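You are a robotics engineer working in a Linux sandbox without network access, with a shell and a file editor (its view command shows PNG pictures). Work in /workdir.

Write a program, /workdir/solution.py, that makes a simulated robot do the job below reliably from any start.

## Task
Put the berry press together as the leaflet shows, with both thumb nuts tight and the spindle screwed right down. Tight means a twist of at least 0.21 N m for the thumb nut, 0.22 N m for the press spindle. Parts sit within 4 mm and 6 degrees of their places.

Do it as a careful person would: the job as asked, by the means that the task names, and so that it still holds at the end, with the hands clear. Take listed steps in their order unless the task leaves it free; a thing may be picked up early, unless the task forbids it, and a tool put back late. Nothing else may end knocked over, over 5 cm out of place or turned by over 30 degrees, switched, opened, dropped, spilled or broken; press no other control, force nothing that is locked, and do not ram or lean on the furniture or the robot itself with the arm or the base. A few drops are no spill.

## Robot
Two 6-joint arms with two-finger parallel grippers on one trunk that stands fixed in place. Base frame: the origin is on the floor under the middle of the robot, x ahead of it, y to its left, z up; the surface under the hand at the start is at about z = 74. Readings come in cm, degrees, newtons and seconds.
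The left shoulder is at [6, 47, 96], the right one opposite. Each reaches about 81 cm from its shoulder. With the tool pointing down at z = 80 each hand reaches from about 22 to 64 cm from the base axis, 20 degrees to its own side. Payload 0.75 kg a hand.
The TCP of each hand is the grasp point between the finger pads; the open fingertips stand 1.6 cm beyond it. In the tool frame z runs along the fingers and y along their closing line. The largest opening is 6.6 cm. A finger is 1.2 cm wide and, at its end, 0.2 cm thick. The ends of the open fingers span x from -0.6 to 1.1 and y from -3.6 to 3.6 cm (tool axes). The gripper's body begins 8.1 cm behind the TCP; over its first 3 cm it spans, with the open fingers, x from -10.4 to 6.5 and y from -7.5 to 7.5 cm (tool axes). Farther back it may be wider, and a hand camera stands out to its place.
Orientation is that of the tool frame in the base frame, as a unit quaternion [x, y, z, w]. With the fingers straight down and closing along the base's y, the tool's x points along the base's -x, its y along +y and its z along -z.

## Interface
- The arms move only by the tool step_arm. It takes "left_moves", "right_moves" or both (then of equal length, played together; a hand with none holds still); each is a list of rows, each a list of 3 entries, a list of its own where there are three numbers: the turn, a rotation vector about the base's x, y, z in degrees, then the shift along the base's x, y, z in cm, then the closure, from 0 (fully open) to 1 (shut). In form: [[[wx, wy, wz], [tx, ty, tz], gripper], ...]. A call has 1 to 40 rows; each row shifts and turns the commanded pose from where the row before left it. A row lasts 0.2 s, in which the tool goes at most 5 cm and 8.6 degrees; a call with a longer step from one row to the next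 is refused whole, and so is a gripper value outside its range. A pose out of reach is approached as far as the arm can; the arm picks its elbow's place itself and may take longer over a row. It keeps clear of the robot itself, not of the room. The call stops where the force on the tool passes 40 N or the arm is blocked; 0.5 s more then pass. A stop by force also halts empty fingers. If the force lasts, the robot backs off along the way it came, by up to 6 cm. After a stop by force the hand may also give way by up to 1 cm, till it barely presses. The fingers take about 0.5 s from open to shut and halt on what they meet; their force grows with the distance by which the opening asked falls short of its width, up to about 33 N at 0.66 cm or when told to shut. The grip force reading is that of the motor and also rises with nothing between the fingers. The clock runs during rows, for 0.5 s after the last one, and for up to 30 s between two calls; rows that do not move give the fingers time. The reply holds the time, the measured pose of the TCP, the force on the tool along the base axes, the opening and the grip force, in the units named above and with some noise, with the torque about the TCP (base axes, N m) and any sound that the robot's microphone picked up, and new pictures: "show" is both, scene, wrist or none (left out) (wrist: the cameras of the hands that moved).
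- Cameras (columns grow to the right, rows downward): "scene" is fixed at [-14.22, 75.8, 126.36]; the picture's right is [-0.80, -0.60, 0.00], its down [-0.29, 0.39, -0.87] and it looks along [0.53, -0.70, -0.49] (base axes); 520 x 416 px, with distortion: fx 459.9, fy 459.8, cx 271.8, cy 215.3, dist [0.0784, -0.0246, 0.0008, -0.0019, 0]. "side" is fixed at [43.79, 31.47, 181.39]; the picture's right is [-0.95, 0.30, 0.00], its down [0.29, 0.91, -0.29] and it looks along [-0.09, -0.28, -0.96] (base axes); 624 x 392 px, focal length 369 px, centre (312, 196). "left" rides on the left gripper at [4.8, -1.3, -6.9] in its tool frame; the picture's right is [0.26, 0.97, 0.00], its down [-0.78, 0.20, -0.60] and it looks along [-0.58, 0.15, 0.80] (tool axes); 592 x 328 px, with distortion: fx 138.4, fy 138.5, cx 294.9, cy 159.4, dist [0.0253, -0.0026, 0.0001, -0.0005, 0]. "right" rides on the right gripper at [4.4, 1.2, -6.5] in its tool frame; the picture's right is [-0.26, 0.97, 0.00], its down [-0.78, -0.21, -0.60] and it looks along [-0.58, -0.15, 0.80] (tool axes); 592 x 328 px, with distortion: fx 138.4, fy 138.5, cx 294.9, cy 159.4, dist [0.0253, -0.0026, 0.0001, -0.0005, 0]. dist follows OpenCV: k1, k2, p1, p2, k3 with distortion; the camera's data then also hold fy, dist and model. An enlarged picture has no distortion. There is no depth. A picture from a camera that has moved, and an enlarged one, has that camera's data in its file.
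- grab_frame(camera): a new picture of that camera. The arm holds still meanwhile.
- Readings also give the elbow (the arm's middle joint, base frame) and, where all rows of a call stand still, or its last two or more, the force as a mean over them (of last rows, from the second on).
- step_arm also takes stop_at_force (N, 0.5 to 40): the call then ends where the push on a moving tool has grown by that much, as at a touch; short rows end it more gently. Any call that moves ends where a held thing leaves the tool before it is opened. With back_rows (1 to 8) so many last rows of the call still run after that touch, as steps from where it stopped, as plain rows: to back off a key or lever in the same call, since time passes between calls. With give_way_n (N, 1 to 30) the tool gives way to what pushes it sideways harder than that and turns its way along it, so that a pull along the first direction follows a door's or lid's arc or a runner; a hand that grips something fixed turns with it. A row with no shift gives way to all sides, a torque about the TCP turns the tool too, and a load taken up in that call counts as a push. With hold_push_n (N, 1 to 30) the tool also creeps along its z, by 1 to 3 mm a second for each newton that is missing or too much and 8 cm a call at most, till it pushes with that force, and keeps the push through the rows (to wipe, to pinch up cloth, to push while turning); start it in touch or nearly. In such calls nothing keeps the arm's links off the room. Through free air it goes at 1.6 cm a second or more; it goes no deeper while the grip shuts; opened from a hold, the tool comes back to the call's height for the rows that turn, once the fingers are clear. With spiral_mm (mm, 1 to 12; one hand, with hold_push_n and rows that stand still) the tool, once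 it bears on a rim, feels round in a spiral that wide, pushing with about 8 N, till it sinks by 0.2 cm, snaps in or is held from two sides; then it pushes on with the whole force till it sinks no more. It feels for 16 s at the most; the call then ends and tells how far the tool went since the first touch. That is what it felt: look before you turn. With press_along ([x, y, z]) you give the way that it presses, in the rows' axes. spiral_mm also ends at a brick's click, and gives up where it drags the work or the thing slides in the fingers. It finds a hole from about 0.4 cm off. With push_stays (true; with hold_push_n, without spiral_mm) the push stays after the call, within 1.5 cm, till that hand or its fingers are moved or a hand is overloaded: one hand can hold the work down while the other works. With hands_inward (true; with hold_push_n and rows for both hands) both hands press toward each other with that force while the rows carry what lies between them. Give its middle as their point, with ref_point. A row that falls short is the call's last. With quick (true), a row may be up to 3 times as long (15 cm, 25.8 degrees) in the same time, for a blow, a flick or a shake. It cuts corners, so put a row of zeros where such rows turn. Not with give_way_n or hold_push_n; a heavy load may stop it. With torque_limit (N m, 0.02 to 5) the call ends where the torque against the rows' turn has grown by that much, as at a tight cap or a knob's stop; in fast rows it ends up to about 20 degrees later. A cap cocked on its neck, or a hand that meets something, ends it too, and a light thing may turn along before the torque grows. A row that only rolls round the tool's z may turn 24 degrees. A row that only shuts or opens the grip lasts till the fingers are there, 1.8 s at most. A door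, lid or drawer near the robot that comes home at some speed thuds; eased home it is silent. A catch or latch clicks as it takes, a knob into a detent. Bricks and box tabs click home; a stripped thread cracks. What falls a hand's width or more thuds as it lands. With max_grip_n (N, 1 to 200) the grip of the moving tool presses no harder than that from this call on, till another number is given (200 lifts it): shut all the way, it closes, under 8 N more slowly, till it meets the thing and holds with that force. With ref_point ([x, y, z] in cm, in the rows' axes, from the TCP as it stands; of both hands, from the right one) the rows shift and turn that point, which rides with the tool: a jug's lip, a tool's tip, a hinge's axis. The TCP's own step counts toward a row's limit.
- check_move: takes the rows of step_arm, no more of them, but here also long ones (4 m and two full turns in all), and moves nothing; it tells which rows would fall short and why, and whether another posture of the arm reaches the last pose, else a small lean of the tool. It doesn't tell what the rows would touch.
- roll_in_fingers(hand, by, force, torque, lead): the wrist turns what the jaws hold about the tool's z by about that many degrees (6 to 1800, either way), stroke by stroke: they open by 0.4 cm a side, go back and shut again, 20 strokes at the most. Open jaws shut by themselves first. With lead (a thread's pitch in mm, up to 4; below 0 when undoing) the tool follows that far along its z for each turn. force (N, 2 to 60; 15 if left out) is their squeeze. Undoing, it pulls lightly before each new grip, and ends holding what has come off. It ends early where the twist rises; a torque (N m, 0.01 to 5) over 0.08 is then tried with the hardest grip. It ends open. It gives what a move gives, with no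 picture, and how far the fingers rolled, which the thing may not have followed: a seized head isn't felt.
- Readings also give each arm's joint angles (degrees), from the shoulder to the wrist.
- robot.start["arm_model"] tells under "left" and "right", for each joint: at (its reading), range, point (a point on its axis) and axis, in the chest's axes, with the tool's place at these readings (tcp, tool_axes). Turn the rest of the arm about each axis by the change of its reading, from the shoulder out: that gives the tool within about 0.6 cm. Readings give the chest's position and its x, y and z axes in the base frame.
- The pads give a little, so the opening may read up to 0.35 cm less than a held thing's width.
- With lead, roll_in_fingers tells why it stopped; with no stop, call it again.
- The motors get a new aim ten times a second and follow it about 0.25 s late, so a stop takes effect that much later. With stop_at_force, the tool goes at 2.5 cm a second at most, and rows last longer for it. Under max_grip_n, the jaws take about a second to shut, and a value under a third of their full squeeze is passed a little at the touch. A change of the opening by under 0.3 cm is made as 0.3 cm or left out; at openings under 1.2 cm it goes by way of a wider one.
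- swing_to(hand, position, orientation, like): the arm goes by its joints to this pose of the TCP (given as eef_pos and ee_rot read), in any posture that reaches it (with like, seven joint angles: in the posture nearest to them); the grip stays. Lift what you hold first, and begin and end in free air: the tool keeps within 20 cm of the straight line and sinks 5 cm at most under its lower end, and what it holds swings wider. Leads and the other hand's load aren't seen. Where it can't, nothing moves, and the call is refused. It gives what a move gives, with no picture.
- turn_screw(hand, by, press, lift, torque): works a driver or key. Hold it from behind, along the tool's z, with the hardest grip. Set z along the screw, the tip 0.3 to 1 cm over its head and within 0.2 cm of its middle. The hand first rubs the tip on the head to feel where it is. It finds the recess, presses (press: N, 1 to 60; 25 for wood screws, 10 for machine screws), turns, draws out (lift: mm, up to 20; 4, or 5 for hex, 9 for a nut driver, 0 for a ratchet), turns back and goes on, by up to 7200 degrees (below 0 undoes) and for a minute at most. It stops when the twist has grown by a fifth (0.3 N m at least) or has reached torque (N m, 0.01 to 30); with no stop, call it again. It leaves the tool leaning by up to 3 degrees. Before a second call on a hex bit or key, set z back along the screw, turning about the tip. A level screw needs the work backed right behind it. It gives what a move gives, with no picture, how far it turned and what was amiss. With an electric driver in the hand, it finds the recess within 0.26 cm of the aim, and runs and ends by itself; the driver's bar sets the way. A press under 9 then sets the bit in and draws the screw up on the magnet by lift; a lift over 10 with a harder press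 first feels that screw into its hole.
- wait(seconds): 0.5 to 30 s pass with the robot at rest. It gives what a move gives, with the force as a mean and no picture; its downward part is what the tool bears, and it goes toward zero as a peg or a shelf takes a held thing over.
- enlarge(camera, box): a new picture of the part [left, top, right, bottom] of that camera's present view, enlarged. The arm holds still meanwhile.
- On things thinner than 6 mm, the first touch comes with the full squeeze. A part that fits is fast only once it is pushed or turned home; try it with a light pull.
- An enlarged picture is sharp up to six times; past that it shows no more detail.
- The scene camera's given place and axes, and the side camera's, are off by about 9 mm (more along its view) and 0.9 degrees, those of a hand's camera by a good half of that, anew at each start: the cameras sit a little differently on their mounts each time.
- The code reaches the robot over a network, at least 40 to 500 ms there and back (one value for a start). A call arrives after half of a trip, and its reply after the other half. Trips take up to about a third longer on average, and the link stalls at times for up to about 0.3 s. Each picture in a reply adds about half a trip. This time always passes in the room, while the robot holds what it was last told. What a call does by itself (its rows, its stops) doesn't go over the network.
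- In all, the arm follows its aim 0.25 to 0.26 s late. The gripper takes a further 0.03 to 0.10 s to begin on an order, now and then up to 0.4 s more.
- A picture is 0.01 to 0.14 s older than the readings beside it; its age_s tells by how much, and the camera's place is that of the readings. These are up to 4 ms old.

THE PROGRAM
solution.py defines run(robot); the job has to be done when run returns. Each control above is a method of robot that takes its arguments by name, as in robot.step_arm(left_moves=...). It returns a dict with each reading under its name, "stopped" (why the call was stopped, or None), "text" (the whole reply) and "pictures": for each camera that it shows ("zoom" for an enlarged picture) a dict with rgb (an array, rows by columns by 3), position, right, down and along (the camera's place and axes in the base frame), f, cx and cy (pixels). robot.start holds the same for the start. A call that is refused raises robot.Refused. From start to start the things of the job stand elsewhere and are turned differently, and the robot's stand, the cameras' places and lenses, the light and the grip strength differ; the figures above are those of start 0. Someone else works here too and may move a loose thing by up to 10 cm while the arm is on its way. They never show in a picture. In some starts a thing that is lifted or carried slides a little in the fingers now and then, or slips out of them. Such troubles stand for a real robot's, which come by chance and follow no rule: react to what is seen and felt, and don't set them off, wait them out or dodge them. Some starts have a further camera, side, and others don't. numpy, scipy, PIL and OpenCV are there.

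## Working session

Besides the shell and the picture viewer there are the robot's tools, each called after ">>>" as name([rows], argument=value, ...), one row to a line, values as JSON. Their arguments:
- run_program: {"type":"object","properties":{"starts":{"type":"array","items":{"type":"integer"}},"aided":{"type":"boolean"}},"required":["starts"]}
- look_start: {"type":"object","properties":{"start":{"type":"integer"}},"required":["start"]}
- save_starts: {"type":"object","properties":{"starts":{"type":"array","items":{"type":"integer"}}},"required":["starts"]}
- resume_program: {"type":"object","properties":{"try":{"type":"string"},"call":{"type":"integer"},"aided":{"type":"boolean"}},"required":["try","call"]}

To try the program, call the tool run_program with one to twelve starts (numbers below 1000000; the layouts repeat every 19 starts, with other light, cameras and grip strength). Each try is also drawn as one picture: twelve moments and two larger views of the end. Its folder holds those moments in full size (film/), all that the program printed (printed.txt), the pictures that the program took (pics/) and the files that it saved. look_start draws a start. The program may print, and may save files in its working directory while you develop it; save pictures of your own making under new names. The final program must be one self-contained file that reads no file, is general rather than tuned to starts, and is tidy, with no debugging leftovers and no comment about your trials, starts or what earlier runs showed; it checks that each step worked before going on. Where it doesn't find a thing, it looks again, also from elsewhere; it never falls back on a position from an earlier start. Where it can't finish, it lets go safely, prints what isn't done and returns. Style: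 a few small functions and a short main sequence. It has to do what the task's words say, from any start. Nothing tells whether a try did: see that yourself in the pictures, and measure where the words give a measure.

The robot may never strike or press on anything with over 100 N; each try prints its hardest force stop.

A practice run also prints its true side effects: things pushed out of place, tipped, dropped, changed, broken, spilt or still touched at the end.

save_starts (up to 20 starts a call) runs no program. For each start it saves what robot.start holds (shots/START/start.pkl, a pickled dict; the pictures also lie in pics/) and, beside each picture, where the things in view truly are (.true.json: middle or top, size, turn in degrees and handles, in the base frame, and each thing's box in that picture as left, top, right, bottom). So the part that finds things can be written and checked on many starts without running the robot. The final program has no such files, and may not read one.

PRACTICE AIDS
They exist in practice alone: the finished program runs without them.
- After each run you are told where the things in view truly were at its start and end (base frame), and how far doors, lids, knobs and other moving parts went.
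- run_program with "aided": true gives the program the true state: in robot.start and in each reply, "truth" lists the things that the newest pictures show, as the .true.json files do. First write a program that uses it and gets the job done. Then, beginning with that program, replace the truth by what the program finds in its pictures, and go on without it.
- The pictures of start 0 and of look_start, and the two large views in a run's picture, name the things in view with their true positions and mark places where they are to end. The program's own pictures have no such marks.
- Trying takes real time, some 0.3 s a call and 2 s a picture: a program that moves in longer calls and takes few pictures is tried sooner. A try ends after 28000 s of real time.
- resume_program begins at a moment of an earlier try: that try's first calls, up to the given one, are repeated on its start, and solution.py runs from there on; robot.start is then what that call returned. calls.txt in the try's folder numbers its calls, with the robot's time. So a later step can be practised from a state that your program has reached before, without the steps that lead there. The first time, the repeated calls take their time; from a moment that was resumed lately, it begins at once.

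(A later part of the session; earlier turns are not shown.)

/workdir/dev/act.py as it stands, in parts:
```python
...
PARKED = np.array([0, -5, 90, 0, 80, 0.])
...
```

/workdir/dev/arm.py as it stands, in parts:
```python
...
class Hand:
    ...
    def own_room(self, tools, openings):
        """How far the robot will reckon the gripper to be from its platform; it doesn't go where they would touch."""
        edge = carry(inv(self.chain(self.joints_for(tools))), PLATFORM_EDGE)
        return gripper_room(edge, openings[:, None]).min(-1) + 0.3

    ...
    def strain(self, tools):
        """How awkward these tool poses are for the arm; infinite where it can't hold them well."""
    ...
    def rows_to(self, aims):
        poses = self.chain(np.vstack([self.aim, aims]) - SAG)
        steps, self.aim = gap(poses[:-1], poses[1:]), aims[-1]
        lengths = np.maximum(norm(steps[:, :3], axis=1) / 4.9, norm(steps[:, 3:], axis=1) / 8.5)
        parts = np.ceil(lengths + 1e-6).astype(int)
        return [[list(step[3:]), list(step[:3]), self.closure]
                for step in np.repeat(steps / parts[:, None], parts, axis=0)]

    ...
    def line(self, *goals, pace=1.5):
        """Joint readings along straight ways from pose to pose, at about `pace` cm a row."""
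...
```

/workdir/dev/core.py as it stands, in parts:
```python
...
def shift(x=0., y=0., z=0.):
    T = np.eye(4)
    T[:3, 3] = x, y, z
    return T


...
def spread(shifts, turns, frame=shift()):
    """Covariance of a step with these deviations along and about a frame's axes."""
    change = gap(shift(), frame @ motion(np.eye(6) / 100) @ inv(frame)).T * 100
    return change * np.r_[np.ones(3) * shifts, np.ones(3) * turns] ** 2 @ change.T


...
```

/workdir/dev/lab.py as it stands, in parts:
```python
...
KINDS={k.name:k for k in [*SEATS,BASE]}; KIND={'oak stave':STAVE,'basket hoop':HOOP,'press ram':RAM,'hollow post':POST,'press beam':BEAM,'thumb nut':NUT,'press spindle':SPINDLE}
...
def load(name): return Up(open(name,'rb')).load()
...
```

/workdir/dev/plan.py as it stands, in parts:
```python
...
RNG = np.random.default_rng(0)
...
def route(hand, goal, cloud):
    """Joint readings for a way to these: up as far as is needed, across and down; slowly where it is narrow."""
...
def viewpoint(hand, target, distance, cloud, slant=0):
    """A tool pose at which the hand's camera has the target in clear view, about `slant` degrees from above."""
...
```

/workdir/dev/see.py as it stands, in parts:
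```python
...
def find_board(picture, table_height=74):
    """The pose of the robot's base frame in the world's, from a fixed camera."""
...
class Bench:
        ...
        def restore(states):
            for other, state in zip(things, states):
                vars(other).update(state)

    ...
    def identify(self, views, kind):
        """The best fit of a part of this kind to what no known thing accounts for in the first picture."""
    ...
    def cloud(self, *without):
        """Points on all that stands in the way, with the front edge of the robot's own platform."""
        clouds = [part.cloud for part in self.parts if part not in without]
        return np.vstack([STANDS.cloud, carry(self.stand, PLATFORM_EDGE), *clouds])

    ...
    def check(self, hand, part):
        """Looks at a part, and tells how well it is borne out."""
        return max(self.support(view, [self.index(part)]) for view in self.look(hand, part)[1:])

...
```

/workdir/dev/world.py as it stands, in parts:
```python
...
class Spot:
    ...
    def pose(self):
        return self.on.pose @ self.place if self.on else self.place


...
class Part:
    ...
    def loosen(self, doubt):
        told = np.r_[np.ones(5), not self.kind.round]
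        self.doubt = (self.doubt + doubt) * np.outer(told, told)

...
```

```bash
cd /workdir/dev; cat > eq1.py <<'EOF'
import os; os.environ['OMP_NUM_THREADS']=os.environ['OPENBLAS_NUM_THREADS']='1'
import sys,glob; from lab import *
import plan as P, see as S, act as A
cv2.setNumThreads(1); np.set_printoptions(precision=4)
def seed(): P.RNG.bit_generator.state=np.random.default_rng(0).bit_generator.state
for k in KINDS.values(): print(k.name,len(k.grasps),k.grasps.sum().round(4),k.costs.sum().round(4),k.model.cloud.sum().round(4),k.samples.sum().round(3),len(k.turns),k.weight,len(k.parks))
st=pickle.load(open('/workdir/shots/3/start.pkl','rb')); seed(); print(find_board(st['pictures']['scene'])[:2].ravel())
files=sorted(glob.glob('/workdir/runs/039_start93/st/*.pkl'))
for f in files[::len(files)//14]:
    b,v,*m=restore(f); i=m[0] if m else None
    if not isinstance(i,int) or len(v)<3: continue
    p=b.parts[i]; hand=v[0].source; seed()
    p.loosen(spread(.25,1)); q=list(v[:2]); hand.picture=lambda *a:q.pop(0); b.eye.picture=lambda *a:v[2]
    r=b.check(hand,p); print(f[-8:],p.kind.name,round(r,4),p.middle,hand.pose[:3,3],b.eye.pose[:3,3])
    print('  ',hand.strain(hand.pose[None]),hand.own_room(hand.pose[None],np.array([3.])),route(hand,PARKED,b.cloud(hand.load)).sum().round(3),np.sum([np.r_[r[0],r[1]] for r in hand.rows_to(hand.line(shift(z=9)@hand.pose))],0))
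    t=viewpoint(hand,np.array([-9.,0,0]),30,b.cloud(),10); print('  ',None if t is None else t[:3,3])
for f in files[:14]:
    b,views,*more=restore(f)
    if more and isinstance(more[0],Kind):
        seed(); q,p=b.identify(views,more[0]); print(f[-8:],more[0].name,round(q,4),p and p.middle)
EOF
cp eq1.py /tmp/olddev/; (cd /tmp/olddev; python eq1.py > /tmp/eq_old.txt 2>&1; python offl2.py 6 9 >> /tmp/eq_old.txt 2>&1) & (python eq1.py > /tmp/eq_new.txt 2>&1;  python offl2.py 6 9 >> /tmp/eq_new.txt 2>&1); wait; diff /tmp/eq_old.txt /tmp/eq_new.txt; cat /tmp/eq_new.txt | cut -c1-250
```

```text
stave 289 1801.7 811.7 423.2714 254.996 2 0.2 1
hoop 52 152.1111 0 297.0 45.802 2 0.5 1
ram 67 586.3001 9.9 1583.7676 218.821 24 0.6 1
post 218 1879.3494 379.6 3012.4019 324.418 24 0.3 1
beam 229 354.2245 386.0 291.1708 58.167 2 4.6 1
nut 96 283.2 288 98.161 52.446 24 0.2 2
spindle 116 803.1176 71.3 1274.8406 273.032 2 0.5 1
base 2919 -12377.1366 17.0 6384.9718 177.658 1 0 0
[  1.      -0.002    0.     -39.6632   0.002    1.       0.       7.3159]
0169.pkl base 0.765 [-13.3978   3.4294   8.1959] [-16.0737   6.7667  12.6435] [-49.2486 116.1784  39.4498]
   [0.1965] [10.3792] 4401.098 [ 1.1457  1.054   0.1233 -0.1587  0.444   7.7779]
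   [-14.8731   0.6547  22.0965]
0259.pkl stave 0.7101 [-0.5454 17.0306  4.108 ] [-0.3379 17.0859 12.3108] [-49.2476 116.1826  39.445 ]
   [0.3178] [28.0443] 3120.603 [ 0.0443  0.1707  0.108  -0.0481  0.2092  8.6788]
   [-12.2536   2.2307  22.5303]
0355.pkl stave 0.7597 [-9.1843  5.2458  6.0959] [-8.8999  4.7526 13.5634] [-49.2373 116.1615  39.426 ]
   [0.2282] [19.5416] 3038.141 [ 0.8347  1.2365 -0.0964 -0.2481  0.3431  7.4532]
   [-14.8731   0.6547  22.0965]
0447.pkl stave 0.6251 [-18.194    5.0227   6.1001] [-18.2148   4.6302   8.5592] [-49.2233 116.1567  39.4188]
   [0.105] [10.7945] 4224.041 [-0.8296 -0.7179 -0.1967  0.0188 -0.1765 10.2409]
   [-14.8731   0.6547  22.0965]
0537.pkl ram 0.6664 [-13.6799   5.3105   6.7457] [-13.7073   5.1878  14.8422] [-49.2185 116.1588  39.4242]
   [1.3618] [12.6091] 4354.892 [-1.0713  1.0534  0.981  -0.4024  0.0023  7.3862]
   [-11.2686  -7.5681  21.3201]
0650.pkl beam 0.8463 [-13.6213   5.0702  14.0526] [-13.6351   4.7793  14.9954] [-49.2123 116.1557  39.422 ]
   [0.0659] [14.9797] 3196.049 [-1.1885 -0.6971 -0.0126 -0.1406  0.0243  9.9928]
   [-14.8731   0.6547  22.0965]
0761.pkl nut 0.8588 [-13.6357  -3.5589  16.3341] [-13.6256  -3.6568  21.1432] [-49.2101 116.1538  39.4236]
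   [2.1573] [19.135] 3239.975 [ 0.5978 -0.8414  0.7428 -1.7759 -1.897   8.5973]
   [-14.5634  -2.1416  21.9415]
0902.pkl nut 0.8242 [-14.2157  -3.9197  15.8225] [-14.3562  -3.9756  20.4795] [-49.2062 116.1513  39.4201]
   [2.8526] [18.1284] 3466.236 [-0.0095 -0.2982  0.8129 -1.9507 -2.0797  8.0615]
   [-14.5634  -2.1416  21.9415]
1035.pkl nut 0.7942 [-13.0897  13.3397  15.8159] [-13.3616  13.5614  19.7838] [-49.2061 116.1532  39.4206]
   [0.8591] [18.8051] 1565.57 [ 0.8862  0.9971  0.0351 -0.1848  0.1811  8.0938]
   [-12.9414   5.0169  21.9653]
1165.pkl spindle 0.6373 [-13.6003   4.7063  15.8994] [-13.4525   4.5276  22.8091] [-49.2067 116.1553  39.422 ]
   [3.8355] [17.9046] 2371.506 [ 0.7853  0.6299  0.0554 -2.0765  2.4267  6.2188]
   [-9.3298  7.9512 21.4441]
1301.pkl base 0.7253 [-12.0548   3.0157   8.1862] [-17.8263   8.7976  11.1553] [-49.2113 116.1636  39.4251]
   [1.8524] [6.6927] 5985.75 [ 0.5282  1.0104  0.1646 -0.1077  0.172   8.3625]
   [-14.8731   0.6547  22.0965]
1417.pkl base 0.7215 [-10.5406   1.6179   8.1989] [-15.7492   7.3981  12.5365] [-49.2192 116.1788  39.4305]
   [1.1343] [14.416] 1972.033 [ 0.6353  0.6872  0.0654 -0.2095  0.0737  8.1574]
   [-11.5087   5.8661  21.9653]
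1532.pkl base 0.7324 [-8.3192 -0.1313  8.1877] [-15.8833   3.954   12.583 ] [-49.2292 116.1953  39.4361]
   [1.7927] [8.8096] 2480.907 [-1.0212 -0.2714  0.0772  0.0125 -0.0477  9.7468]
   [-9.9049  6.3155 21.9653]
0023.pkl beam 0.8045 [-21.4088  15.5497   0.3728]
0025.pkl ram 0.0825 [-25.4   -23.2     1.833]
0027.pkl nut 0.6147 [-20.0327 -20.7506   0.0423]
0032.pkl hoop 0.6841 [ -4.5625 -20.5182   0.7931]
0034.pkl ram 0.3852 [-13.1923 -40.9666   4.325 ]
0036.pkl spindle 0.6074 [  4.9958 -32.9611   3.6484]
0042.pkl ram 0.4563 [-13.1805 -41.0474   4.3186]
6 (55, -3) [-0. -0.] [-9. -9.] ram R24/0 BASE R9/17[-3.5 -3.5] R6/7[-3.5 -3.5] R6/7[-1.9 -1.9] STAVE: L14/0 R25/15#1 L14/0 R14/30#2 L14/0 R25/15#7 L14/0 R8/0#6 L14/0 R14/15#0 L14/0 R14/15#5 L14/8 R14/15#3 L14/15 R14/15#4 HOOP: R14/9>0#0 RAM: R24/8#0 
9 (45, -13) [-0.  0.] [-0.  0.] BASE STAVE: R25/15#7 R14/38#6 R25/30#2 L14/0 R14/8#1 L14/0 R14/0#0 L14/0 R14/22#5 L14/0 R14/22#3 L14/0 R14/0#4 HOOP: R14/0#0 RAM: R24/0#0 POST: L24/38#0 L24/8 R24/0#1 BEAM: L32/0 R32/0#0 NUT: R28/15#0 R28/3>52#1 SPINDL
```

```bash
cd /workdir; cat > dev/head.py <<'EOF'
"""Puts the berry press together as its leaflet shows.

Every part is found by fitting the edges of its model to the pictures, and the same fit corrects the arms' readings.
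The base is drawn within reach, the parts are set in one by one, each checked in its seat, the nuts and the spindle
are turned till the twist stops them, and the base is pushed back. A step that goes wrong is set right and tried again.
"""
import os

os.environ['OMP_NUM_THREADS'] = os.environ['OPENBLAS_NUM_THREADS'] = '1'  # the matrices are too small for threads

EOF
cat > final.sh <<'EOF'
#!/bin/bash
cd /workdir; for f in head core world arm plan see act main; do grep -v -E '^from (core|world|arm|plan|see|act) import' dev/$f.py; done > solution.py; python solution.py && echo built
EOF
chmod +x final.sh; ./final.sh; wc solution.py; awk 'length>120' solution.py | wc -l; head -30 solution.py; rm -rf dev_bak_043; cp -r dev dev_bak_043
python - <<'EOF'
import ast,re,builtins
src=open('/workdir/solution.py').read(); t=ast.parse(src)
names=set(n.id for n in ast.walk(t) if isinstance(n,ast.Name) and isinstance(n.ctx,ast.Load))|set(n.attr for n in ast.walk(t) if isinstance(n,ast.Attribute) and isinstance(n.ctx,ast.Load))
defs=[n.name for n in ast.walk(t) if isinstance(n,(ast.FunctionDef,ast.ClassDef))]+[n.id for n in ast.walk(t) if isinstance(n,ast.Name) and isinstance(n.ctx,ast.Store)]+[n.attr for n in ast.walk(t) if isinstance(n,ast.Attribute) and isinstance(n.ctx,ast.Store)]
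print('unused',sorted(set(defs)-names))
import symtable
def walk(s,g):
    for x in s.get_symbols():
        if x.is_global() and x.is_referenced() and x.get_name() not in g and not hasattr(builtins,x.get_name()): print('undefined',s.get_name(),x.get_name())
    for c in s.get_children(): walk(c,g)
top=symtable.symtable(src,'s','exec'); walk(top,{x.get_name() for x in top.get_symbols() if x.is_assigned() or x.is_imported() or x.is_namespace()})
EOF
```

```text
built
 1930 12502 99575 solution.py
0
"""Puts the berry press together as its leaflet shows.

Every part is found by fitting the edges of its model to the pictures, and the same fit corrects the arms' readings.
The base is drawn within reach, the parts are set in one by one, each checked in its seat, the nuts and the spindle
are turned till the twist stops them, and the base is pushed back. A step that goes wrong is set right and tried again.
"""
import os

os.environ['OMP_NUM_THREADS'] = os.environ['OPENBLAS_NUM_THREADS'] = '1'  # the matrices are too small for threads

from collections import namedtuple

import cv2
import numpy as np
from scipy.linalg import block_diag
from scipy.spatial import cKDTree
from scipy.spatial.transform import Rotation


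# ------------------------------------------------------------------ poses (4 x 4; cm and degrees)

def shift(x=0., y=0., z=0.):
    T = np.eye(4)
    T[:3, 3] = x, y, z
    return T


def motion(steps):
    """Poses from steps: a shift and a rotation vector."""
    steps = np.array(steps, float)
unused ['_', '__init__', 'run']
```

>>> run_program(starts=[1000,1001])

```text
start 1000: the program ran to its end; ended at 1944 s after 1161 calls; force stops 0; side effects: none; picture: runs/043_start1000/film.png
truly, at the start (base frame, cm): oak stave middle [37.5, 14.0, 79.3], turned -90.0 degrees; oak stave middle [37.5, 19.5, 79.3], turned -90.0 degrees; oak stave middle [37.5, 25.0, 79.3], turned -90.0 degrees; oak stave middle [37.5, 30.5, 79.3], turned -90.0 degrees; oak stave middle [44.5, 14.0, 79.3], turned -90.0 degrees; oak stave middle [44.5, 19.5, 79.3], turned -90.0 degrees; oak stave middle [44.5, 25.0, 79.3], turned -90.0 degrees; oak stave middle [44.5, 30.5, 79.3], turned -90.0 degrees; basket hoop middle [40.5, -23.5, 76.0], turned -90.0 degrees; press ram middle [28.5, -40.4, 79.9], turned -95.0 degrees; press beam middle [29.8, 16.9, 76.2], turned -96.0 degrees; hollow post middle [52.5, 17.0, 80.7], turned -90.0 degrees; hollow post middle [52.5, 25.0, 80.7], turned -90.0 degrees; thumb nut middle [24.9, -25.7, 75.0], turned -162.0 degrees; thumb nut middle [40.0, -32.1, 76.0], turned -104.0 degrees; press spindle middle [50.0, -36.0, 78.9], turned -90.0 degrees
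truly, at the end (base frame, cm): oak stave middle [41.5, -7.9, 81.3], turned 90.0 degrees; oak stave middle [38.3, -6.6, 81.3], turned -135.0 degrees; oak stave middle [37.0, -3.4, 81.3], turned 180.0 degrees; oak stave middle [41.6, 1.0, 81.3], turned 90.0 degrees; oak stave middle [44.7, -0.3, 81.3], turned -135.0 degrees; oak stave middle [44.7, -6.6, 81.3], turned -46.0 degrees; oak stave middle [46.0, -3.5, 81.3], turned 180.0 degrees; oak stave middle [38.4, -0.2, 81.3], turned -46.0 degrees; basket hoop middle [41.5, -3.5, 84.4], turned -91.0 degrees; press ram middle [41.5, -3.4, 81.9], turned -51.0 degrees; press beam middle [41.6, -3.5, 89.2], turned 90.0 degrees; hollow post middle [41.6, 5.1, 82.7], turned -142.0 degrees; hollow post middle [41.5, -12.1, 82.7], turned -129.0 degrees; thumb nut middle [41.6, 5.2, 91.0], turned 23.0 degrees; thumb nut middle [41.5, -12.0, 91.0], turned -98.0 degrees; press spindle middle [41.6, -3.5, 90.7], turned 178.0 degrees
The press is put together.

start 1001: the program ran to its end; ended at 1978 s after 1153 calls; force stops 1, the hardest at 40 N; side effects: none; picture: runs/043_start1001/film.png
truly, at the start (base frame, cm): oak stave middle [37.5, 14.0, 79.3], turned -90.0 degrees; oak stave middle [37.5, 19.5, 79.3], turned -90.0 degrees; oak stave middle [37.5, 25.0, 79.3], turned -90.0 degrees; oak stave middle [37.5, 30.5, 79.3], turned -90.0 degrees; oak stave middle [44.5, 14.0, 79.3], turned -90.0 degrees; oak stave middle [44.5, 19.5, 79.3], turned -90.0 degrees; oak stave middle [44.5, 25.0, 79.3], turned -90.0 degrees; oak stave middle [44.5, 30.5, 79.3], turned -90.0 degrees; basket hoop middle [40.5, -23.5, 76.0], turned -90.0 degrees; press ram middle [41.8, -38.1, 79.9], turned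 83.0 degrees; press beam middle [28.4, 13.6, 76.2], turned -74.0 degrees; hollow post middle [52.5, 17.0, 80.7], turned -90.0 degrees; hollow post middle [52.5, 25.0, 80.7], turned -90.0 degrees; thumb nut middle [26.8, -33.3, 76.0], turned 119.0 degrees; thumb nut middle [32.1, -36.7, 76.0], turned 31.0 degrees; press spindle middle [55.4, -34.1, 76.3], turned -46.0 degrees
truly, at the end (base frame, cm): oak stave middle [46.2, 2.2, 81.3], turned 46.0 degrees; oak stave middle [43.0, 3.4, 81.3], turned 91.0 degrees; oak stave middle [40.0, -4.4, 81.3], turned -134.0 degrees; oak stave middle [38.6, -1.3, 81.3], turned -179.0 degrees; oak stave middle [43.2, -5.6, 81.3], turned 91.0 degrees; oak stave middle [46.4, -4.2, 81.3], turned 136.0 degrees; oak stave middle [47.6, -1.0, 81.3], turned -179.0 degrees; oak stave middle [39.9, 2.0, 81.3], turned -44.0 degrees; basket hoop middle [43.1, -1.1, 84.4], turned -89.0 degrees; press ram middle [43.1, -1.2, 81.9], turned 69.0 degrees; press beam middle [43.2, -1.2, 89.2], turned -88.0 degrees; hollow post middle [42.9, 7.4, 82.7], turned -141.0 degrees; hollow post middle [43.4, -9.7, 82.7], turned -171.0 degrees; thumb nut middle [42.9, 7.5, 91.0], turned -111.0 degrees; thumb nut middle [43.3, -9.7, 91.0], turned -11.0 degrees; press spindle middle [43.2, -1.2, 90.7], turned 49.0 degrees
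The press is put together.
```

```bash
cd /workdir; ls runs | tail -4; cat runs/043_start100*/printed.txt; grep -n -i "stop" runs/043_start1001/calls.txt | head -20; ls runs/043_start1001 runs/043_start1001/film; df -h /workdir | tail -1
```

```text
041_start93
042_start93
043_start1000
043_start1001
The press is put together.
The press is put together.
runs/043_start1001:
calls.txt
film
film.png
pics
printed.txt
solution.py

runs/043_start1001/film:
00_0s.png
01_54s.png
02_105s.png
03_175s.png
04_281s.png
05_448s.png
06_724s.png
07_894s.png
08_1103s.png
09_1357s.png
10_1676s.png
11_1978s.png
/dev/vda        252G   24G   58G  30% /
```

View /workdir/runs/043_start1001/film.png

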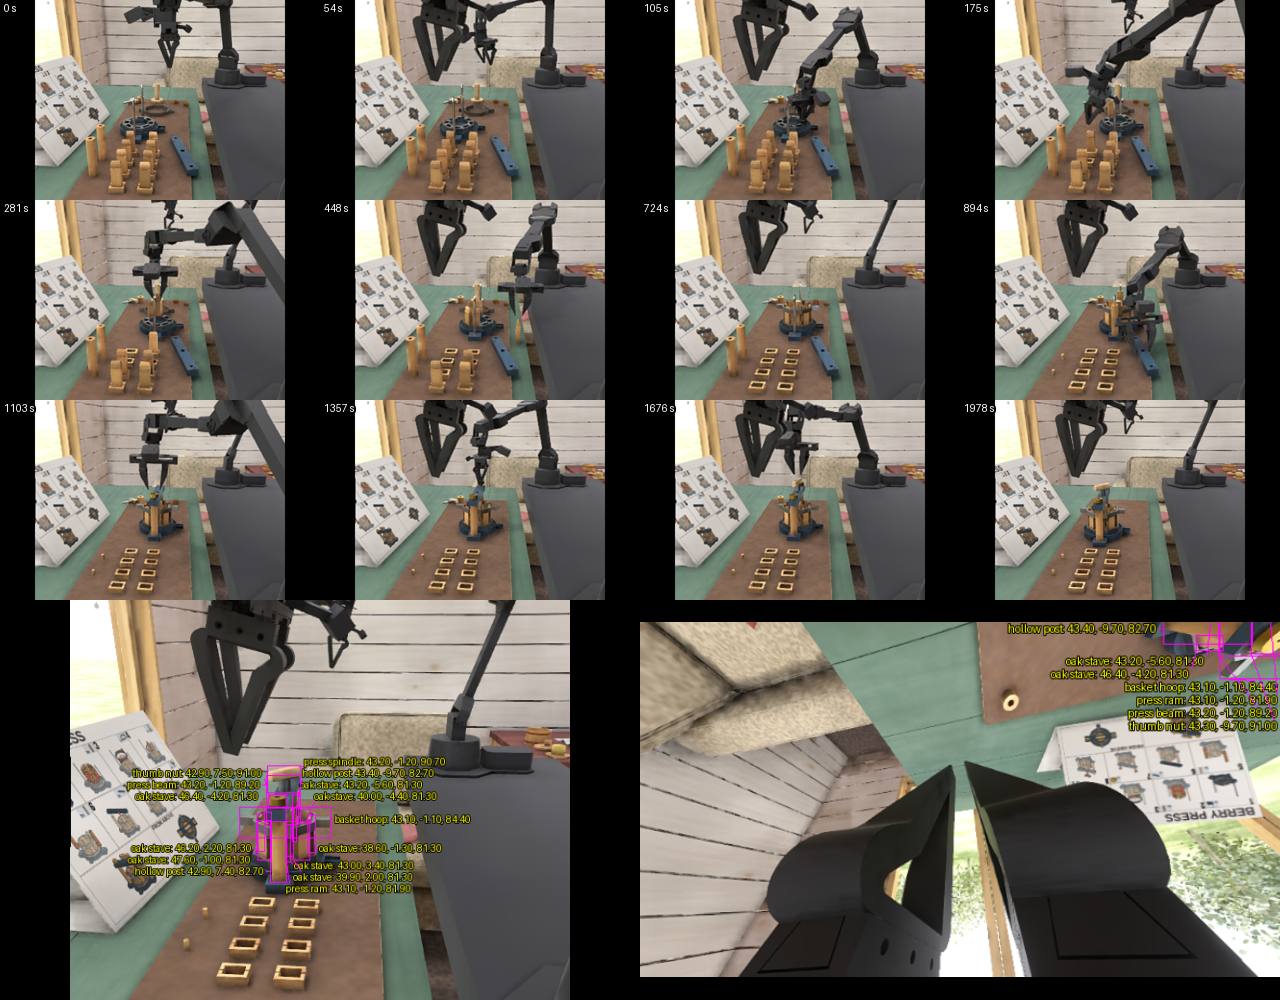

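>>> run_program(starts=[1002,1003,1004,1005,1006,1007,1008,1009,1010])

```text
start 1002: the program ran to its end; ended at 2163 s after 1401 calls; force stops 0; side effects: none; picture: runs/044_start1002/film.png
truly, at the start (base frame, cm): oak stave middle [47.5, 19.0, 79.3], turned -90.0 degrees; oak stave middle [47.5, 24.5, 79.3], turned -90.0 degrees; oak stave middle [47.5, 30.0, 79.3], turned -90.0 degrees; oak stave middle [47.5, 35.5, 79.3], turned -90.0 degrees; oak stave middle [54.5, 19.0, 79.3], turned -90.0 degrees; oak stave middle [54.5, 24.5, 79.3], turned -90.0 degrees; oak stave middle [54.5, 30.0, 79.3], turned -90.0 degrees; oak stave middle [54.5, 35.5, 79.3], turned -90.0 degrees; basket hoop middle [50.5, -18.5, 76.0], turned -90.0 degrees; press ram middle [48.1, -33.8, 79.9], turned 150.0 degrees; press beam middle [36.7, 15.2, 76.2], turned -84.0 degrees; hollow post middle [62.5, 22.0, 80.7], turned -90.0 degrees; hollow post middle [62.5, 30.0, 80.7], turned -90.0 degrees; thumb nut middle [34.7, -19.8, 75.0], turned -93.0 degrees; thumb nut middle [36.6, -30.5, 76.0], turned -132.0 degrees; press spindle middle [65.7, -27.4, 76.6], turned 122.0 degrees
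truly, at the end (base frame, cm): oak stave middle [47.8, 0.0, 81.3], turned -173.0 degrees; oak stave middle [48.7, 3.3, 81.3], turned -38.0 degrees; oak stave middle [49.6, -3.0, 81.3], turned -128.0 degrees; oak stave middle [52.8, -3.9, 81.3], turned 97.0 degrees; oak stave middle [51.8, 5.0, 81.3], turned 97.0 degrees; oak stave middle [55.9, -2.3, 81.3], turned -38.0 degrees; oak stave middle [55.1, 4.1, 81.3], turned -128.0 degrees; oak stave middle [56.7, 1.1, 81.3], turned -173.0 degrees; basket hoop middle [52.4, 0.6, 84.4], turned -83.0 degrees; press ram middle [52.2, 0.7, 81.9], turned -23.0 degrees; press beam middle [52.4, 0.5, 89.2], turned -83.0 degrees; hollow post middle [53.4, -8.1, 82.7], turned -121.0 degrees; hollow post middle [51.4, 9.1, 82.7], turned -165.0 degrees; thumb nut middle [53.3, -8.0, 91.0], turned 5.0 degrees; thumb nut middle [51.3, 9.1, 91.0], turned -154.0 degrees; press spindle middle [52.4, 0.5, 90.7], turned 85.0 degrees
Trying again: the post has slid in the fingers
Trying again: the spindle is not where it was
The press is put together.

start 1003: the program ran to its end; ended at 2477 s after 1252 calls; force stops 0; side effects: none; picture: runs/044_start1003/film.png
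truly, at the start (base frame, cm): oak stave middle [32.5, 9.0, 79.3], turned -90.0 degrees; oak stave middle [32.5, 14.5, 79.3], turned -90.0 degrees; oak stave middle [32.5, 20.0, 79.3], turned -90.0 degrees; oak stave middle [32.5, 25.5, 79.3], turned -90.0 degrees; oak stave middle [39.5, 9.0, 79.3], turned -90.0 degrees; oak stave middle [39.5, 14.5, 79.3], turned -90.0 degrees; oak stave middle [39.5, 20.0, 79.3], turned -90.0 degrees; oak stave middle [39.5, 25.5, 79.3], turned -90.0 degrees; basket hoop middle [35.5, -28.5, 76.0], turned -90.0 degrees; press ram middle [36.1, -45.2, 79.9], turned -173.0 degrees; press beam middle [23.9, 22.3, 76.2], turned 113.0 degrees; hollow post middle [47.5, 12.0, 80.7], turned -90.0 degrees; hollow post middle [47.5, 20.0, 80.7], turned -90.0 degrees; thumb nut middle [21.7, -28.6, 76.0], turned -172.0 degrees; thumb nut middle [23.3, -42.5, 76.0], turned -112.0 degrees; press spindle middle [51.5, -41.6, 76.3], turned -145.0 degrees
truly, at the end (base frame, cm): oak stave middle [43.3, -11.1, 81.3], turned 135.0 degrees; oak stave middle [40.1, -3.5, 81.3], turned 90.0 degrees; oak stave middle [36.9, -4.7, 81.3], turned 135.0 degrees; oak stave middle [35.6, -7.9, 81.3], turned 180.0 degrees; oak stave middle [36.9, -11.2, 81.3], turned -135.0 degrees; oak stave middle [40.1, -12.5, 81.3], turned 90.0 degrees; oak stave middle [43.3, -4.8, 81.3], turned -135.0 degrees; oak stave middle [44.5, -8.0, 81.3], turned 180.0 degrees; basket hoop middle [40.0, -8.0, 84.4], turned -90.0 degrees; press ram middle [40.1, -7.9, 81.9], turned -143.0 degrees; press beam middle [40.1, -8.1, 89.2], turned -90.0 degrees; hollow post middle [40.1, 0.6, 82.7], turned -143.0 degrees; hollow post middle [40.1, -16.5, 82.7], turned -83.0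 degrees; thumb nut middle [40.1, 0.6, 91.0], turned 60.0 degrees; thumb nut middle [40.1, -16.6, 91.0], turned -123.0 degrees; press spindle middle [40.1, -8.1, 90.7], turned 88.0 degrees
Trying again: the hoop has slid in the fingers
The press is put together.

start 1004: the program ran to its end; ended at 1086 s after 601 calls; force stops 1, the hardest at 40 N; side effects: none; picture: runs/044_start1004/film.png
truly, at the start (base frame, cm): oak stave middle [37.5, 4.0, 79.3], turned -90.0 degrees; oak stave middle [37.5, 9.5, 79.3], turned -90.0 degrees; oak stave middle [37.5, 15.0, 79.3], turned -90.0 degrees; oak stave middle [37.5, 20.5, 79.3], turned -90.0 degrees; oak stave middle [44.5, 4.0, 79.3], turned -90.0 degrees; oak stave middle [44.5, 9.5, 79.3], turned -90.0 degrees; oak stave middle [44.5, 15.0, 79.3], turned -90.0 degrees; oak stave middle [44.5, 20.5, 79.3], turned -90.0 degrees; basket hoop middle [40.5, -33.5, 76.0], turned -90.0 degrees; press ram middle [41.0, -46.0, 79.9], turned -90.0 degrees; press beam middle [31.7, 10.3, 76.2], turned -90.0 degrees; hollow post middle [52.5, 7.0, 80.7], turned -90.0 degrees; hollow post middle [52.5, 15.0, 80.7], turned -90.0 degrees; thumb nut middle [28.0, -31.7, 76.0], turned -74.0 degrees; thumb nut middle [29.2, -41.5, 76.0], turned 101.0 degrees; press spindle middle [58.2, -43.4, 75.4], turned 153.0 degrees
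truly, at the end (base frame, cm): oak stave middle [48.2, -16.2, 81.3], turned 135.0 degrees; oak stave middle [45.0, -8.5, 81.3], turned -90.0 degrees; oak stave middle [41.8, -9.8, 81.3], turned -45.0 degrees; oak stave middle [40.5, -13.0, 81.3], turned -180.0 degrees; oak stave middle [45.0, -17.5, 81.3], turned -89.0 degrees; oak stave middle [48.2, -9.8, 81.3], turned 45.0 degrees; oak stave middle [41.9, -16.2, 81.3], turned -135.0 degrees; oak stave middle [49.5, -13.0, 81.3], turned 0.0 degrees; basket hoop middle [60.6, -14.2, 75.5], turned -117.0 degrees; press ram middle [41.0, -46.0, 79.9], turned -90.0 degrees; press beam middle [31.7, 10.3, 76.2], turned -90.0 degrees; hollow post middle [52.5, 7.0, 80.7], turned -90.0 degrees; hollow post middle [52.5, 15.0, 80.7], turned -90.0 degrees; thumb nut middle [28.0, -31.7, 76.0], turned -74.0 degrees; thumb nut middle [29.2, -41.5, 76.0], turned 101.0 degrees; press spindle middle [58.2, -43.4, 75.4], turned 153.0 degrees
Trying again: the hoop lies otherwise than planned
Trying again: stopped in row 10 (right hand): the force on the tool passed its limit at 40 N (the readings are from after the stop); the commanded pose is now the measured one
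Trying again: the hoop slipped out of the fingers
Trying again: no grasp is found for the hoop
Trying again: no grasp is found for the hoop
Trying again: no grasp is found for the hoop
Trying again: no grasp is found for the hoop
Trying again: no grasp is found for the hoop
Not done: fitting a hoop and all that comes after it.

start 1005: the program ran to its end; ended at 2112 s after 1355 calls; force stops 0; side effects: none; picture: runs/044_start1005/film.png
truly, at the start (base frame, cm): oak stave middle [47.5, 19.0, 79.3], turned -90.0 degrees; oak stave middle [47.5, 24.5, 79.3], turned -90.0 degrees; oak stave middle [47.5, 30.0, 79.3], turned -90.0 degrees; oak stave middle [47.5, 35.5, 79.3], turned -90.0 degrees; oak stave middle [54.5, 19.0, 79.3], turned -90.0 degrees; oak stave middle [54.5, 24.5, 79.3], turned -90.0 degrees; oak stave middle [54.5, 30.0, 79.3], turned -90.0 degrees; oak stave middle [54.5, 35.5, 79.3], turned -90.0 degrees; basket hoop middle [50.5, -18.5, 76.0], turned -90.0 degrees; press ram middle [41.9, -39.1, 79.5], turned -27.0 degrees; press beam middle [33.6, 17.6, 75.6], turned 92.0 degrees; hollow post middle [62.5, 22.0, 80.7], turned -90.0 degrees; hollow post middle [62.5, 30.0, 80.7], turned -90.0 degrees; thumb nut middle [34.9, -18.5, 75.2], turned -136.0 degrees; thumb nut middle [38.9, -28.7, 76.0], turned -99.0 degrees; press spindle middle [60.0, -31.0, 78.9], turned -90.0 degrees
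truly, at the end (base frame, cm): oak stave middle [46.8, 3.5, 81.3], turned 180.0 degrees; oak stave middle [48.1, 6.7, 81.3], turned -45.0 degrees; oak stave middle [48.1, 0.3, 81.3], turned -135.0 degrees; oak stave middle [51.3, -1.0, 81.3], turned 90.0 degrees; oak stave middle [54.4, 0.3, 81.3], turned -45.0 degrees; oak stave middle [54.5, 6.7, 81.3], turned -135.0 degrees; oak stave middle [51.3, 8.0, 81.3], turned -90.0 degrees; oak stave middle [55.8, 3.5, 81.3], turned 180.0 degrees; basket hoop middle [51.2, 3.5, 84.4], turned -90.0 degrees; press ram middle [51.2, 3.5, 81.9], turned 91.0 degrees; press beam middle [51.4, 3.6, 89.2], turned -90.0 degrees; hollow post middle [51.5, 12.1, 82.7], turned -142.0 degrees; hollow post middle [51.3, -5.1, 82.7], turned -127.0 degrees; thumb nut middle [51.4, 12.1, 91.0], turned 69.0 degrees; thumb nut middle [51.3, -5.1, 91.0], turned -5.0 degrees; press spindle middle [51.4, 3.6, 90.7], turned -115.0 degrees
The press is put together.

start 1006: the program ran to its end; ended at 3502 s after 2604 calls; force stops 4, the hardest at 40 N; side effects: none; picture: runs/044_start1006/film.png
truly, at the start (base frame, cm): oak stave middle [37.5, 9.0, 79.3], turned -90.0 degrees; oak stave middle [37.5, 14.5, 79.3], turned -90.0 degrees; oak stave middle [37.5, 20.0, 79.3], turned -90.0 degrees; oak stave middle [37.5, 25.5, 79.3], turned -90.0 degrees; oak stave middle [44.5, 9.0, 79.3], turned -90.0 degrees; oak stave middle [44.5, 14.5, 79.3], turned -90.0 degrees; oak stave middle [44.5, 20.0, 79.3], turned -90.0 degrees; oak stave middle [44.5, 25.5, 79.3], turned -90.0 degrees; basket hoop middle [40.5, -28.5, 76.0], turned -90.0 degrees; press ram middle [26.4, -44.5, 79.9], turned 178.0 degrees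; press beam middle [23.2, 21.9, 75.6], turned -87.0 degrees; hollow post middle [52.5, 12.0, 80.7], turned -90.0 degrees; hollow post middle [52.5, 20.0, 80.7], turned -90.0 degrees; thumb nut middle [25.0, -32.4, 75.1], turned 59.0 degrees; thumb nut middle [33.2, -42.3, 76.0], turned 30.0 degrees; press spindle middle [46.8, -39.6, 76.3], turned 169.0 degrees
truly, at the end (base frame, cm): oak stave middle [45.8, -5.8, 81.4], turned -131.0 degrees; oak stave middle [46.4, -12.3, 81.4], turned -41.0 degrees; oak stave middle [39.9, -13.1, 81.3], turned -131.0 degrees; oak stave middle [42.6, -5.1, 81.3], turned 94.0 degrees; oak stave middle [43.8, -13.7, 82.0], turned 95.0 degrees; oak stave middle [47.4, -9.4, 81.3], turned -176.0 degrees; oak stave middle [39.5, -6.7, 81.3], turned 139.0 degrees; oak stave middle [38.4, -9.9, 81.3], turned -176.0 degrees; basket hoop middle [46.7, -12.2, 80.6], turned -114.0 degrees; press ram middle [44.3, -10.5, 82.7], turned 127.0 degrees; press beam middle [43.0, -9.6, 89.2], turned 94.0 degrees; hollow post middle [42.3, -1.0, 82.7], turned -123.0 degrees; hollow post middle [43.6, -18.2, 82.7], turned -79.0 degrees; thumb nut middle [42.3, -1.0, 91.0], turned -141.0 degrees; thumb nut middle [43.6, -18.1, 91.0], turned 36.0 degrees; press spindle middle [43.0, -9.6, 90.7], turned 49.0 degrees
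Trying again: stopped in row 4 (right hand): the force on the tool passed its limit at 40 N (the readings are from after the stop); the commanded pose is now the measured one
Trying again: stopped in row 5 (right hand): the force on the tool passed its limit at 40 N (the readings are from after the stop); the commanded pose is now the measured one
Trying again: stopped in row 5 (right hand): the force on the tool passed its limit at 40 N (the readings are from after the stop); the commanded pose is now the measured one
Trying again: stopped in row 4 (right hand): the force on the tool passed its limit at 40 N (the readings are from after the stop); the commanded pose is now the measured one
Trying again: the spindle lies otherwise than planned
Not done: fitting a spindle and all that comes after it; a hoop is out of its place; a ram is out of its place.

start 1007: the program ran to its end; ended at 2110 s after 1221 calls; force stops 0; side effects: none; picture: runs/044_start1007/film.png
truly, at the start (base frame, cm): oak stave middle [37.5, 24.0, 79.3], turned -90.0 degrees; oak stave middle [37.5, 29.5, 79.3], turned -90.0 degrees; oak stave middle [37.5, 35.0, 79.3], turned -90.0 degrees; oak stave middle [37.5, 40.5, 79.3], turned -90.0 degrees; oak stave middle [44.5, 24.0, 79.3], turned -90.0 degrees; oak stave middle [44.5, 29.5, 79.3], turned -90.0 degrees; oak stave middle [44.5, 35.0, 79.3], turned -90.0 degrees; oak stave middle [44.5, 40.5, 79.3], turned -90.0 degrees; basket hoop middle [40.5, -13.5, 76.0], turned -90.0 degrees; press ram middle [40.2, -27.6, 79.9], turned -151.0 degrees; press beam middle [28.0, 40.2, 76.2], turned -112.0 degrees; hollow post middle [52.5, 27.0, 80.7], turned -90.0 degrees; hollow post middle [52.5, 35.0, 80.7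], turned -90.0 degrees; thumb nut middle [26.5, -15.8, 76.0], turned -111.0 degrees; thumb nut middle [31.1, -23.9, 76.0], turned 178.0 degrees; press spindle middle [54.0, -20.5, 76.3], turned -4.0 degrees
truly, at the end (base frame, cm): oak stave middle [45.3, 6.8, 81.3], turned -43.0 degrees; oak stave middle [46.5, 10.0, 81.3], turned -178.0 degrees; oak stave middle [39.0, 6.6, 81.3], turned -133.0 degrees; oak stave middle [38.7, 12.9, 81.3], turned 137.0 degrees; oak stave middle [37.5, 9.7, 81.3], turned -178.0 degrees; oak stave middle [42.2, 5.4, 81.3], turned -88.0 degrees; oak stave middle [41.8, 14.4, 81.3], turned 92.0 degrees; oak stave middle [45.1, 13.2, 81.3], turned -133.0 degrees; basket hoop middle [42.0, 9.9, 84.4], turned 92.0 degrees; press ram middle [42.0, 10.0, 81.9], turned -29.0 degrees; press beam middle [42.1, 9.8, 89.2], turned 92.0 degrees; hollow post middle [42.4, 1.3, 82.7], turned -126.0 degrees; hollow post middle [41.7, 18.4, 82.7], turned -142.0 degrees; thumb nut middle [42.3, 1.3, 91.0], turned 25.0 degrees; thumb nut middle [41.7, 18.5, 91.0], turned -97.0 degrees; press spindle middle [42.1, 9.8, 90.7], turned 98.0 degrees
Trying again: the nut is not where it was
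The press is put together.

start 1008: the program ran to its end; ended at 2052 s after 1200 calls; force stops 0; side effects: none; picture: runs/044_start1008/film.png
truly, at the start (base frame, cm): oak stave middle [37.5, 19.0, 79.3], turned -90.0 degrees; oak stave middle [37.5, 24.5, 79.3], turned -90.0 degrees; oak stave middle [37.5, 30.0, 79.3], turned -90.0 degrees; oak stave middle [37.5, 35.5, 79.3], turned -90.0 degrees; oak stave middle [44.5, 19.0, 79.3], turned -90.0 degrees; oak stave middle [44.5, 24.5, 79.3], turned -90.0 degrees; oak stave middle [44.5, 30.0, 79.3], turned -90.0 degrees; oak stave middle [44.5, 35.5, 79.3], turned -90.0 degrees; basket hoop middle [40.5, -18.5, 76.0], turned -90.0 degrees; press ram middle [37.2, -30.8, 79.9], turned 46.0 degrees; press beam middle [30.2, 4.3, 76.2], turned -93.0 degrees; hollow post middle [52.5, 22.0, 80.7], turned -90.0 degrees; hollow post middle [52.5, 30.0, 80.7], turned -90.0 degrees; thumb nut middle [25.0, -12.4, 75.3], turned 88.0 degrees; thumb nut middle [24.6, -30.8, 75.0], turned -88.0 degrees; press spindle middle [46.2, -29.6, 76.3], turned 161.0 degrees
truly, at the end (base frame, cm): oak stave middle [38.0, 0.6, 81.3], turned -179.0 degrees; oak stave middle [47.0, 0.8, 81.3], turned -179.0 degrees; oak stave middle [39.4, -2.5, 81.3], turned -134.0 degrees; oak stave middle [39.3, 3.8, 81.3], turned 136.0 degrees; oak stave middle [42.4, 5.2, 81.3], turned 91.0 degrees; oak stave middle [45.6, 3.9, 81.3], turned -134.0 degrees; oak stave middle [42.6, -3.8, 81.3], turned -89.0 degrees; oak stave middle [45.7, -2.5, 81.3], turned -44.0 degrees; basket hoop middle [42.5, 0.7, 84.4], turned 91.0 degrees; press ram middle [42.5, 0.8, 81.9], turned 17.0 degrees; press beam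 middle [42.6, 0.6, 89.2], turned -89.0 degrees; hollow post middle [42.7, -8.0, 82.7], turned -126.0 degrees; hollow post middle [42.4, 9.3, 82.7], turned -143.0 degrees; thumb nut middle [42.4, 9.2, 91.0], turned -66.0 degrees; thumb nut middle [42.7, -7.9, 91.0], turned -169.0 degrees; press spindle middle [42.6, 0.6, 90.7], turned 75.0 degrees
Trying again: the beam lies otherwise than planned
The press is put together.

start 1009: the program ran to its end; ended at 2611 s after 1612 calls; force stops 6, the hardest at 40 N; side effects: none; picture: runs/044_start1009/film.png
truly, at the start (base frame, cm): oak stave middle [42.5, 9.0, 79.3], turned -90.0 degrees; oak stave middle [42.5, 14.5, 79.3], turned -90.0 degrees; oak stave middle [42.5, 20.0, 79.3], turned -90.0 degrees; oak stave middle [42.5, 25.5, 79.3], turned -90.0 degrees; oak stave middle [49.5, 9.0, 79.3], turned -90.0 degrees; oak stave middle [49.5, 14.5, 79.3], turned -90.0 degrees; oak stave middle [49.5, 20.0, 79.3], turned -90.0 degrees; oak stave middle [49.5, 25.5, 79.3], turned -90.0 degrees; basket hoop middle [45.5, -28.5, 76.0], turned -90.0 degrees; press ram middle [40.8, -49.0, 79.5], turned -100.0 degrees; press beam middle [33.1, 11.7, 76.2], turned -81.0 degrees; hollow post middle [57.5, 12.0, 80.7], turned -90.0 degrees; hollow post middle [57.5, 20.0, 80.7], turned -90.0 degrees; thumb nut middle [29.9, -26.4, 75.1], turned -56.0 degrees; thumb nut middle [38.1, -39.9, 76.0], turned 164.0 degrees; press spindle middle [57.2, -38.2, 76.3], turned 89.0 degrees
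truly, at the end (base frame, cm): oak stave middle [46.3, -4.2, 81.3], turned -91.0 degrees; oak stave middle [46.1, -13.2, 81.3], turned 89.0 degrees; oak stave middle [43.1, -5.5, 81.3], turned 134.0 degrees; oak stave middle [42.9, -11.8, 81.3], turned 44.0 degrees; oak stave middle [41.7, -8.6, 81.3], turned 179.0 degrees; oak stave middle [49.4, -5.6, 81.3], turned -136.0 degrees; oak stave middle [49.3, -11.9, 81.3], turned 134.0 degrees; oak stave middle [50.7, -8.8, 81.3], turned 179.0 degrees; basket hoop middle [46.3, -8.7, 84.4], turned -91.0 degrees; press ram middle [46.3, -8.7, 81.9], turned 20.0 degrees; press beam middle [46.3, -8.7, 89.2], turned -91.0 degrees; hollow post middle [46.4, -0.1, 82.7], turned -150.0 degrees; hollow post middle [46.1, -17.3, 82.7], turned -83.0 degrees; thumb nut middle [46.4, -0.1, 91.0], turned 104.0 degrees; thumb nut middle [46.0, -17.3, 91.0], turned -177.0 degrees; press spindle middle [46.3, -8.7, 90.7], turned 56.0 degrees
Trying again: the stave has slid in the fingers
Trying again: stopped in row 6 (right hand): the force on the tool passed its limit at 40 N (the readings are from after the stop); the commanded pose is now the measured one
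Trying again: stopped in row 6 (right hand): the force on the tool passed its limit at 40 N (the readings are from after the stop); the commanded pose is now the measured one
Trying again: stopped in row 6 (right hand): the force on the tool passed its limit at 40 N (the readings are from after the stop); the commanded pose is now the measured one
Trying again: stopped in row 6 (right hand): the force on the tool passed its limit at 40 N (the readings are from after the stop); the commanded pose is now the measured one
Trying again: stopped in row 5 (right hand): the force on the tool passed its limit at 40 N (the readings are from after the stop); the commanded pose is now the measured one
Trying again: stopped in row 5 (right hand): the force on the tool passed its limit at 40 N (the readings are from after the stop); the commanded pose is now the measured one
Trying again: the nut lies otherwise than planned
Trying again: the spindle slipped out of the fingers
The press is put together.

start 1010: the program ran to its end; ended at 2077 s after 1357 calls; force stops 0; side effects: none; picture: runs/044_start1010/film.png
truly, at the start (base frame, cm): oak stave middle [32.5, 9.0, 79.3], turned -90.0 degrees; oak stave middle [32.5, 14.5, 79.3], turned -90.0 degrees; oak stave middle [32.5, 20.0, 79.3], turned -90.0 degrees; oak stave middle [32.5, 25.5, 79.3], turned -90.0 degrees; oak stave middle [39.5, 9.0, 79.3], turned -90.0 degrees; oak stave middle [39.5, 14.5, 79.3], turned -90.0 degrees; oak stave middle [39.5, 20.0, 79.3], turned -90.0 degrees; oak stave middle [39.5, 25.5, 79.3], turned -90.0 degrees; basket hoop middle [35.5, -28.5, 76.0], turned -90.0 degrees; press ram middle [32.4, -40.2, 79.9], turned 7.0 degrees; press beam middle [22.7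, 10.2, 76.2], turned 81.0 degrees; hollow post middle [47.5, 12.0, 80.7], turned -90.0 degrees; hollow post middle [47.5, 20.0, 80.7], turned -90.0 degrees; thumb nut middle [23.6, -21.7, 76.0], turned 96.0 degrees; thumb nut middle [22.3, -40.4, 76.0], turned -139.0 degrees; press spindle middle [50.2, -36.7, 76.3], turned -113.0 degrees
truly, at the end (base frame, cm): oak stave middle [43.2, -11.2, 81.3], turned 135.0 degrees; oak stave middle [44.5, -8.0, 81.3], turned 180.0 degrees; oak stave middle [35.6, -8.0, 81.3], turned 180.0 degrees; oak stave middle [40.1, -3.5, 81.3], turned 90.0 degrees; oak stave middle [36.9, -11.2, 81.3], turned -135.0 degrees; oak stave middle [40.1, -12.5, 81.3], turned 90.0 degrees; oak stave middle [43.2, -4.9, 81.3], turned -135.0 degrees; oak stave middle [36.9, -4.8, 81.3], turned 135.0 degrees; basket hoop middle [40.1, -8.0, 84.4], turned -90.0 degrees; press ram middle [40.1, -7.9, 81.9], turned 37.0 degrees; press beam middle [40.0, -8.1, 89.2], turned 90.0 degrees; hollow post middle [40.1, 0.5, 82.7], turned -141.0 degrees; hollow post middle [40.0, -16.6, 82.7], turned -69.0 degrees; thumb nut middle [40.1, 0.6, 91.0], turned -45.0 degrees; thumb nut middle [40.1, -16.6, 91.0], turned 174.0 degrees; press spindle middle [40.0, -8.1, 90.7], turned -132.0 degrees
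Trying again: the spindle is not where it was
The press is put together.
```

```bash
cd /workdir
cd runs/044_start1004; head -5 calls.txt | cut -c1-300; wc -l calls.txt; ls pics | wc -l; ls pics | tail -5; du -sh .; sed -n 480,560p calls.txt | cut -c1-160
```

```text
1 1.0 s grab_frame
2 2.9 s step_arm
3 3.3 s enlarge
4 5.0 s step_arm
5 5.4 s enlarge
601 calls.txt
610
653_zoom.png
654_zoom.json
654_zoom.png
656_zoom.json
656_zoom.png
95M	.
480 842.1 s enlarge
481 845.9 s step_arm
482 848.4 s step_arm
483 851.0 s step_arm
484 853.4 s step_arm
485 853.8 s grab_frame
486 854.6 s enlarge
487 855.1 s enlarge
488 860.5 s step_arm
489 865.0 s step_arm
490 869.1 s step_arm
491 873.2 s step_arm
492 878.5 s step_arm
493 881.0 s step_arm
494 881.3 s grab_frame
495 882.1 s enlarge
496 882.7 s enlarge
497 885.4 s step_arm
498 888.3 s step_arm
499 890.5 s step_arm
500 892.7 s step_arm
501 894.8 s step_arm
502 895.2 s grab_frame
503 896.0 s enlarge
504 896.6 s enlarge
505 902.0 s step_arm
506 906.4 s step_arm
507 910.7 s step_arm
508 915.0 s step_arm
509 920.2 s step_arm
510 922.5 s step_arm
511 922.9 s grab_frame
512 923.8 s enlarge
513 924.3 s enlarge
514 927.0 s step_arm
515 929.8 s step_arm
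516 931.3 s wait
517 933.3 s step_arm
518 936.5 s step_arm
519 938.0 s wait
520 939.5 s step_arm
521 941.6 s step_arm
522 944.6 s step_arm
523 946.4 s step_arm
524 946.8 s grab_frame
525 947.9 s enlarge
526 948.4 s enlarge
527 951.8 s step_arm
528 952.2 s grab_frame
529 953.1 s enlarge
530 953.7 s enlarge
531 958.3 s step_arm
532 958.6 s grab_frame
533 960.6 s enlarge
534 961.1 s enlarge
535 966.1 s step_arm
536 966.5 s grab_frame
537 970.7 s step_arm
538 971.1 s grab_frame
539 972.1 s enlarge
540 972.7 s enlarge
541 978.4 s step_arm
542 982.9 s step_arm
543 984.4 s step_arm
544 984.8 s grab_frame
545 985.7 s enlarge
546 986.3 s enlarge
547 991.8 s step_arm
548 995.5 s step_arm
549 995.9 s grab_frame
550 996.8 s enlarge
551 997.4 s enlarge
552 1001.6 s step_arm
553 1002.1 s grab_frame
554 1003.1 s enlarge
555 1003.6 s enlarge
556 1007.9 s step_arm
557 1008.2 s grab_frame
558 1013.1 s step_arm
559 1013.5 s grab_frame
560 1014.5 s enlarge
```

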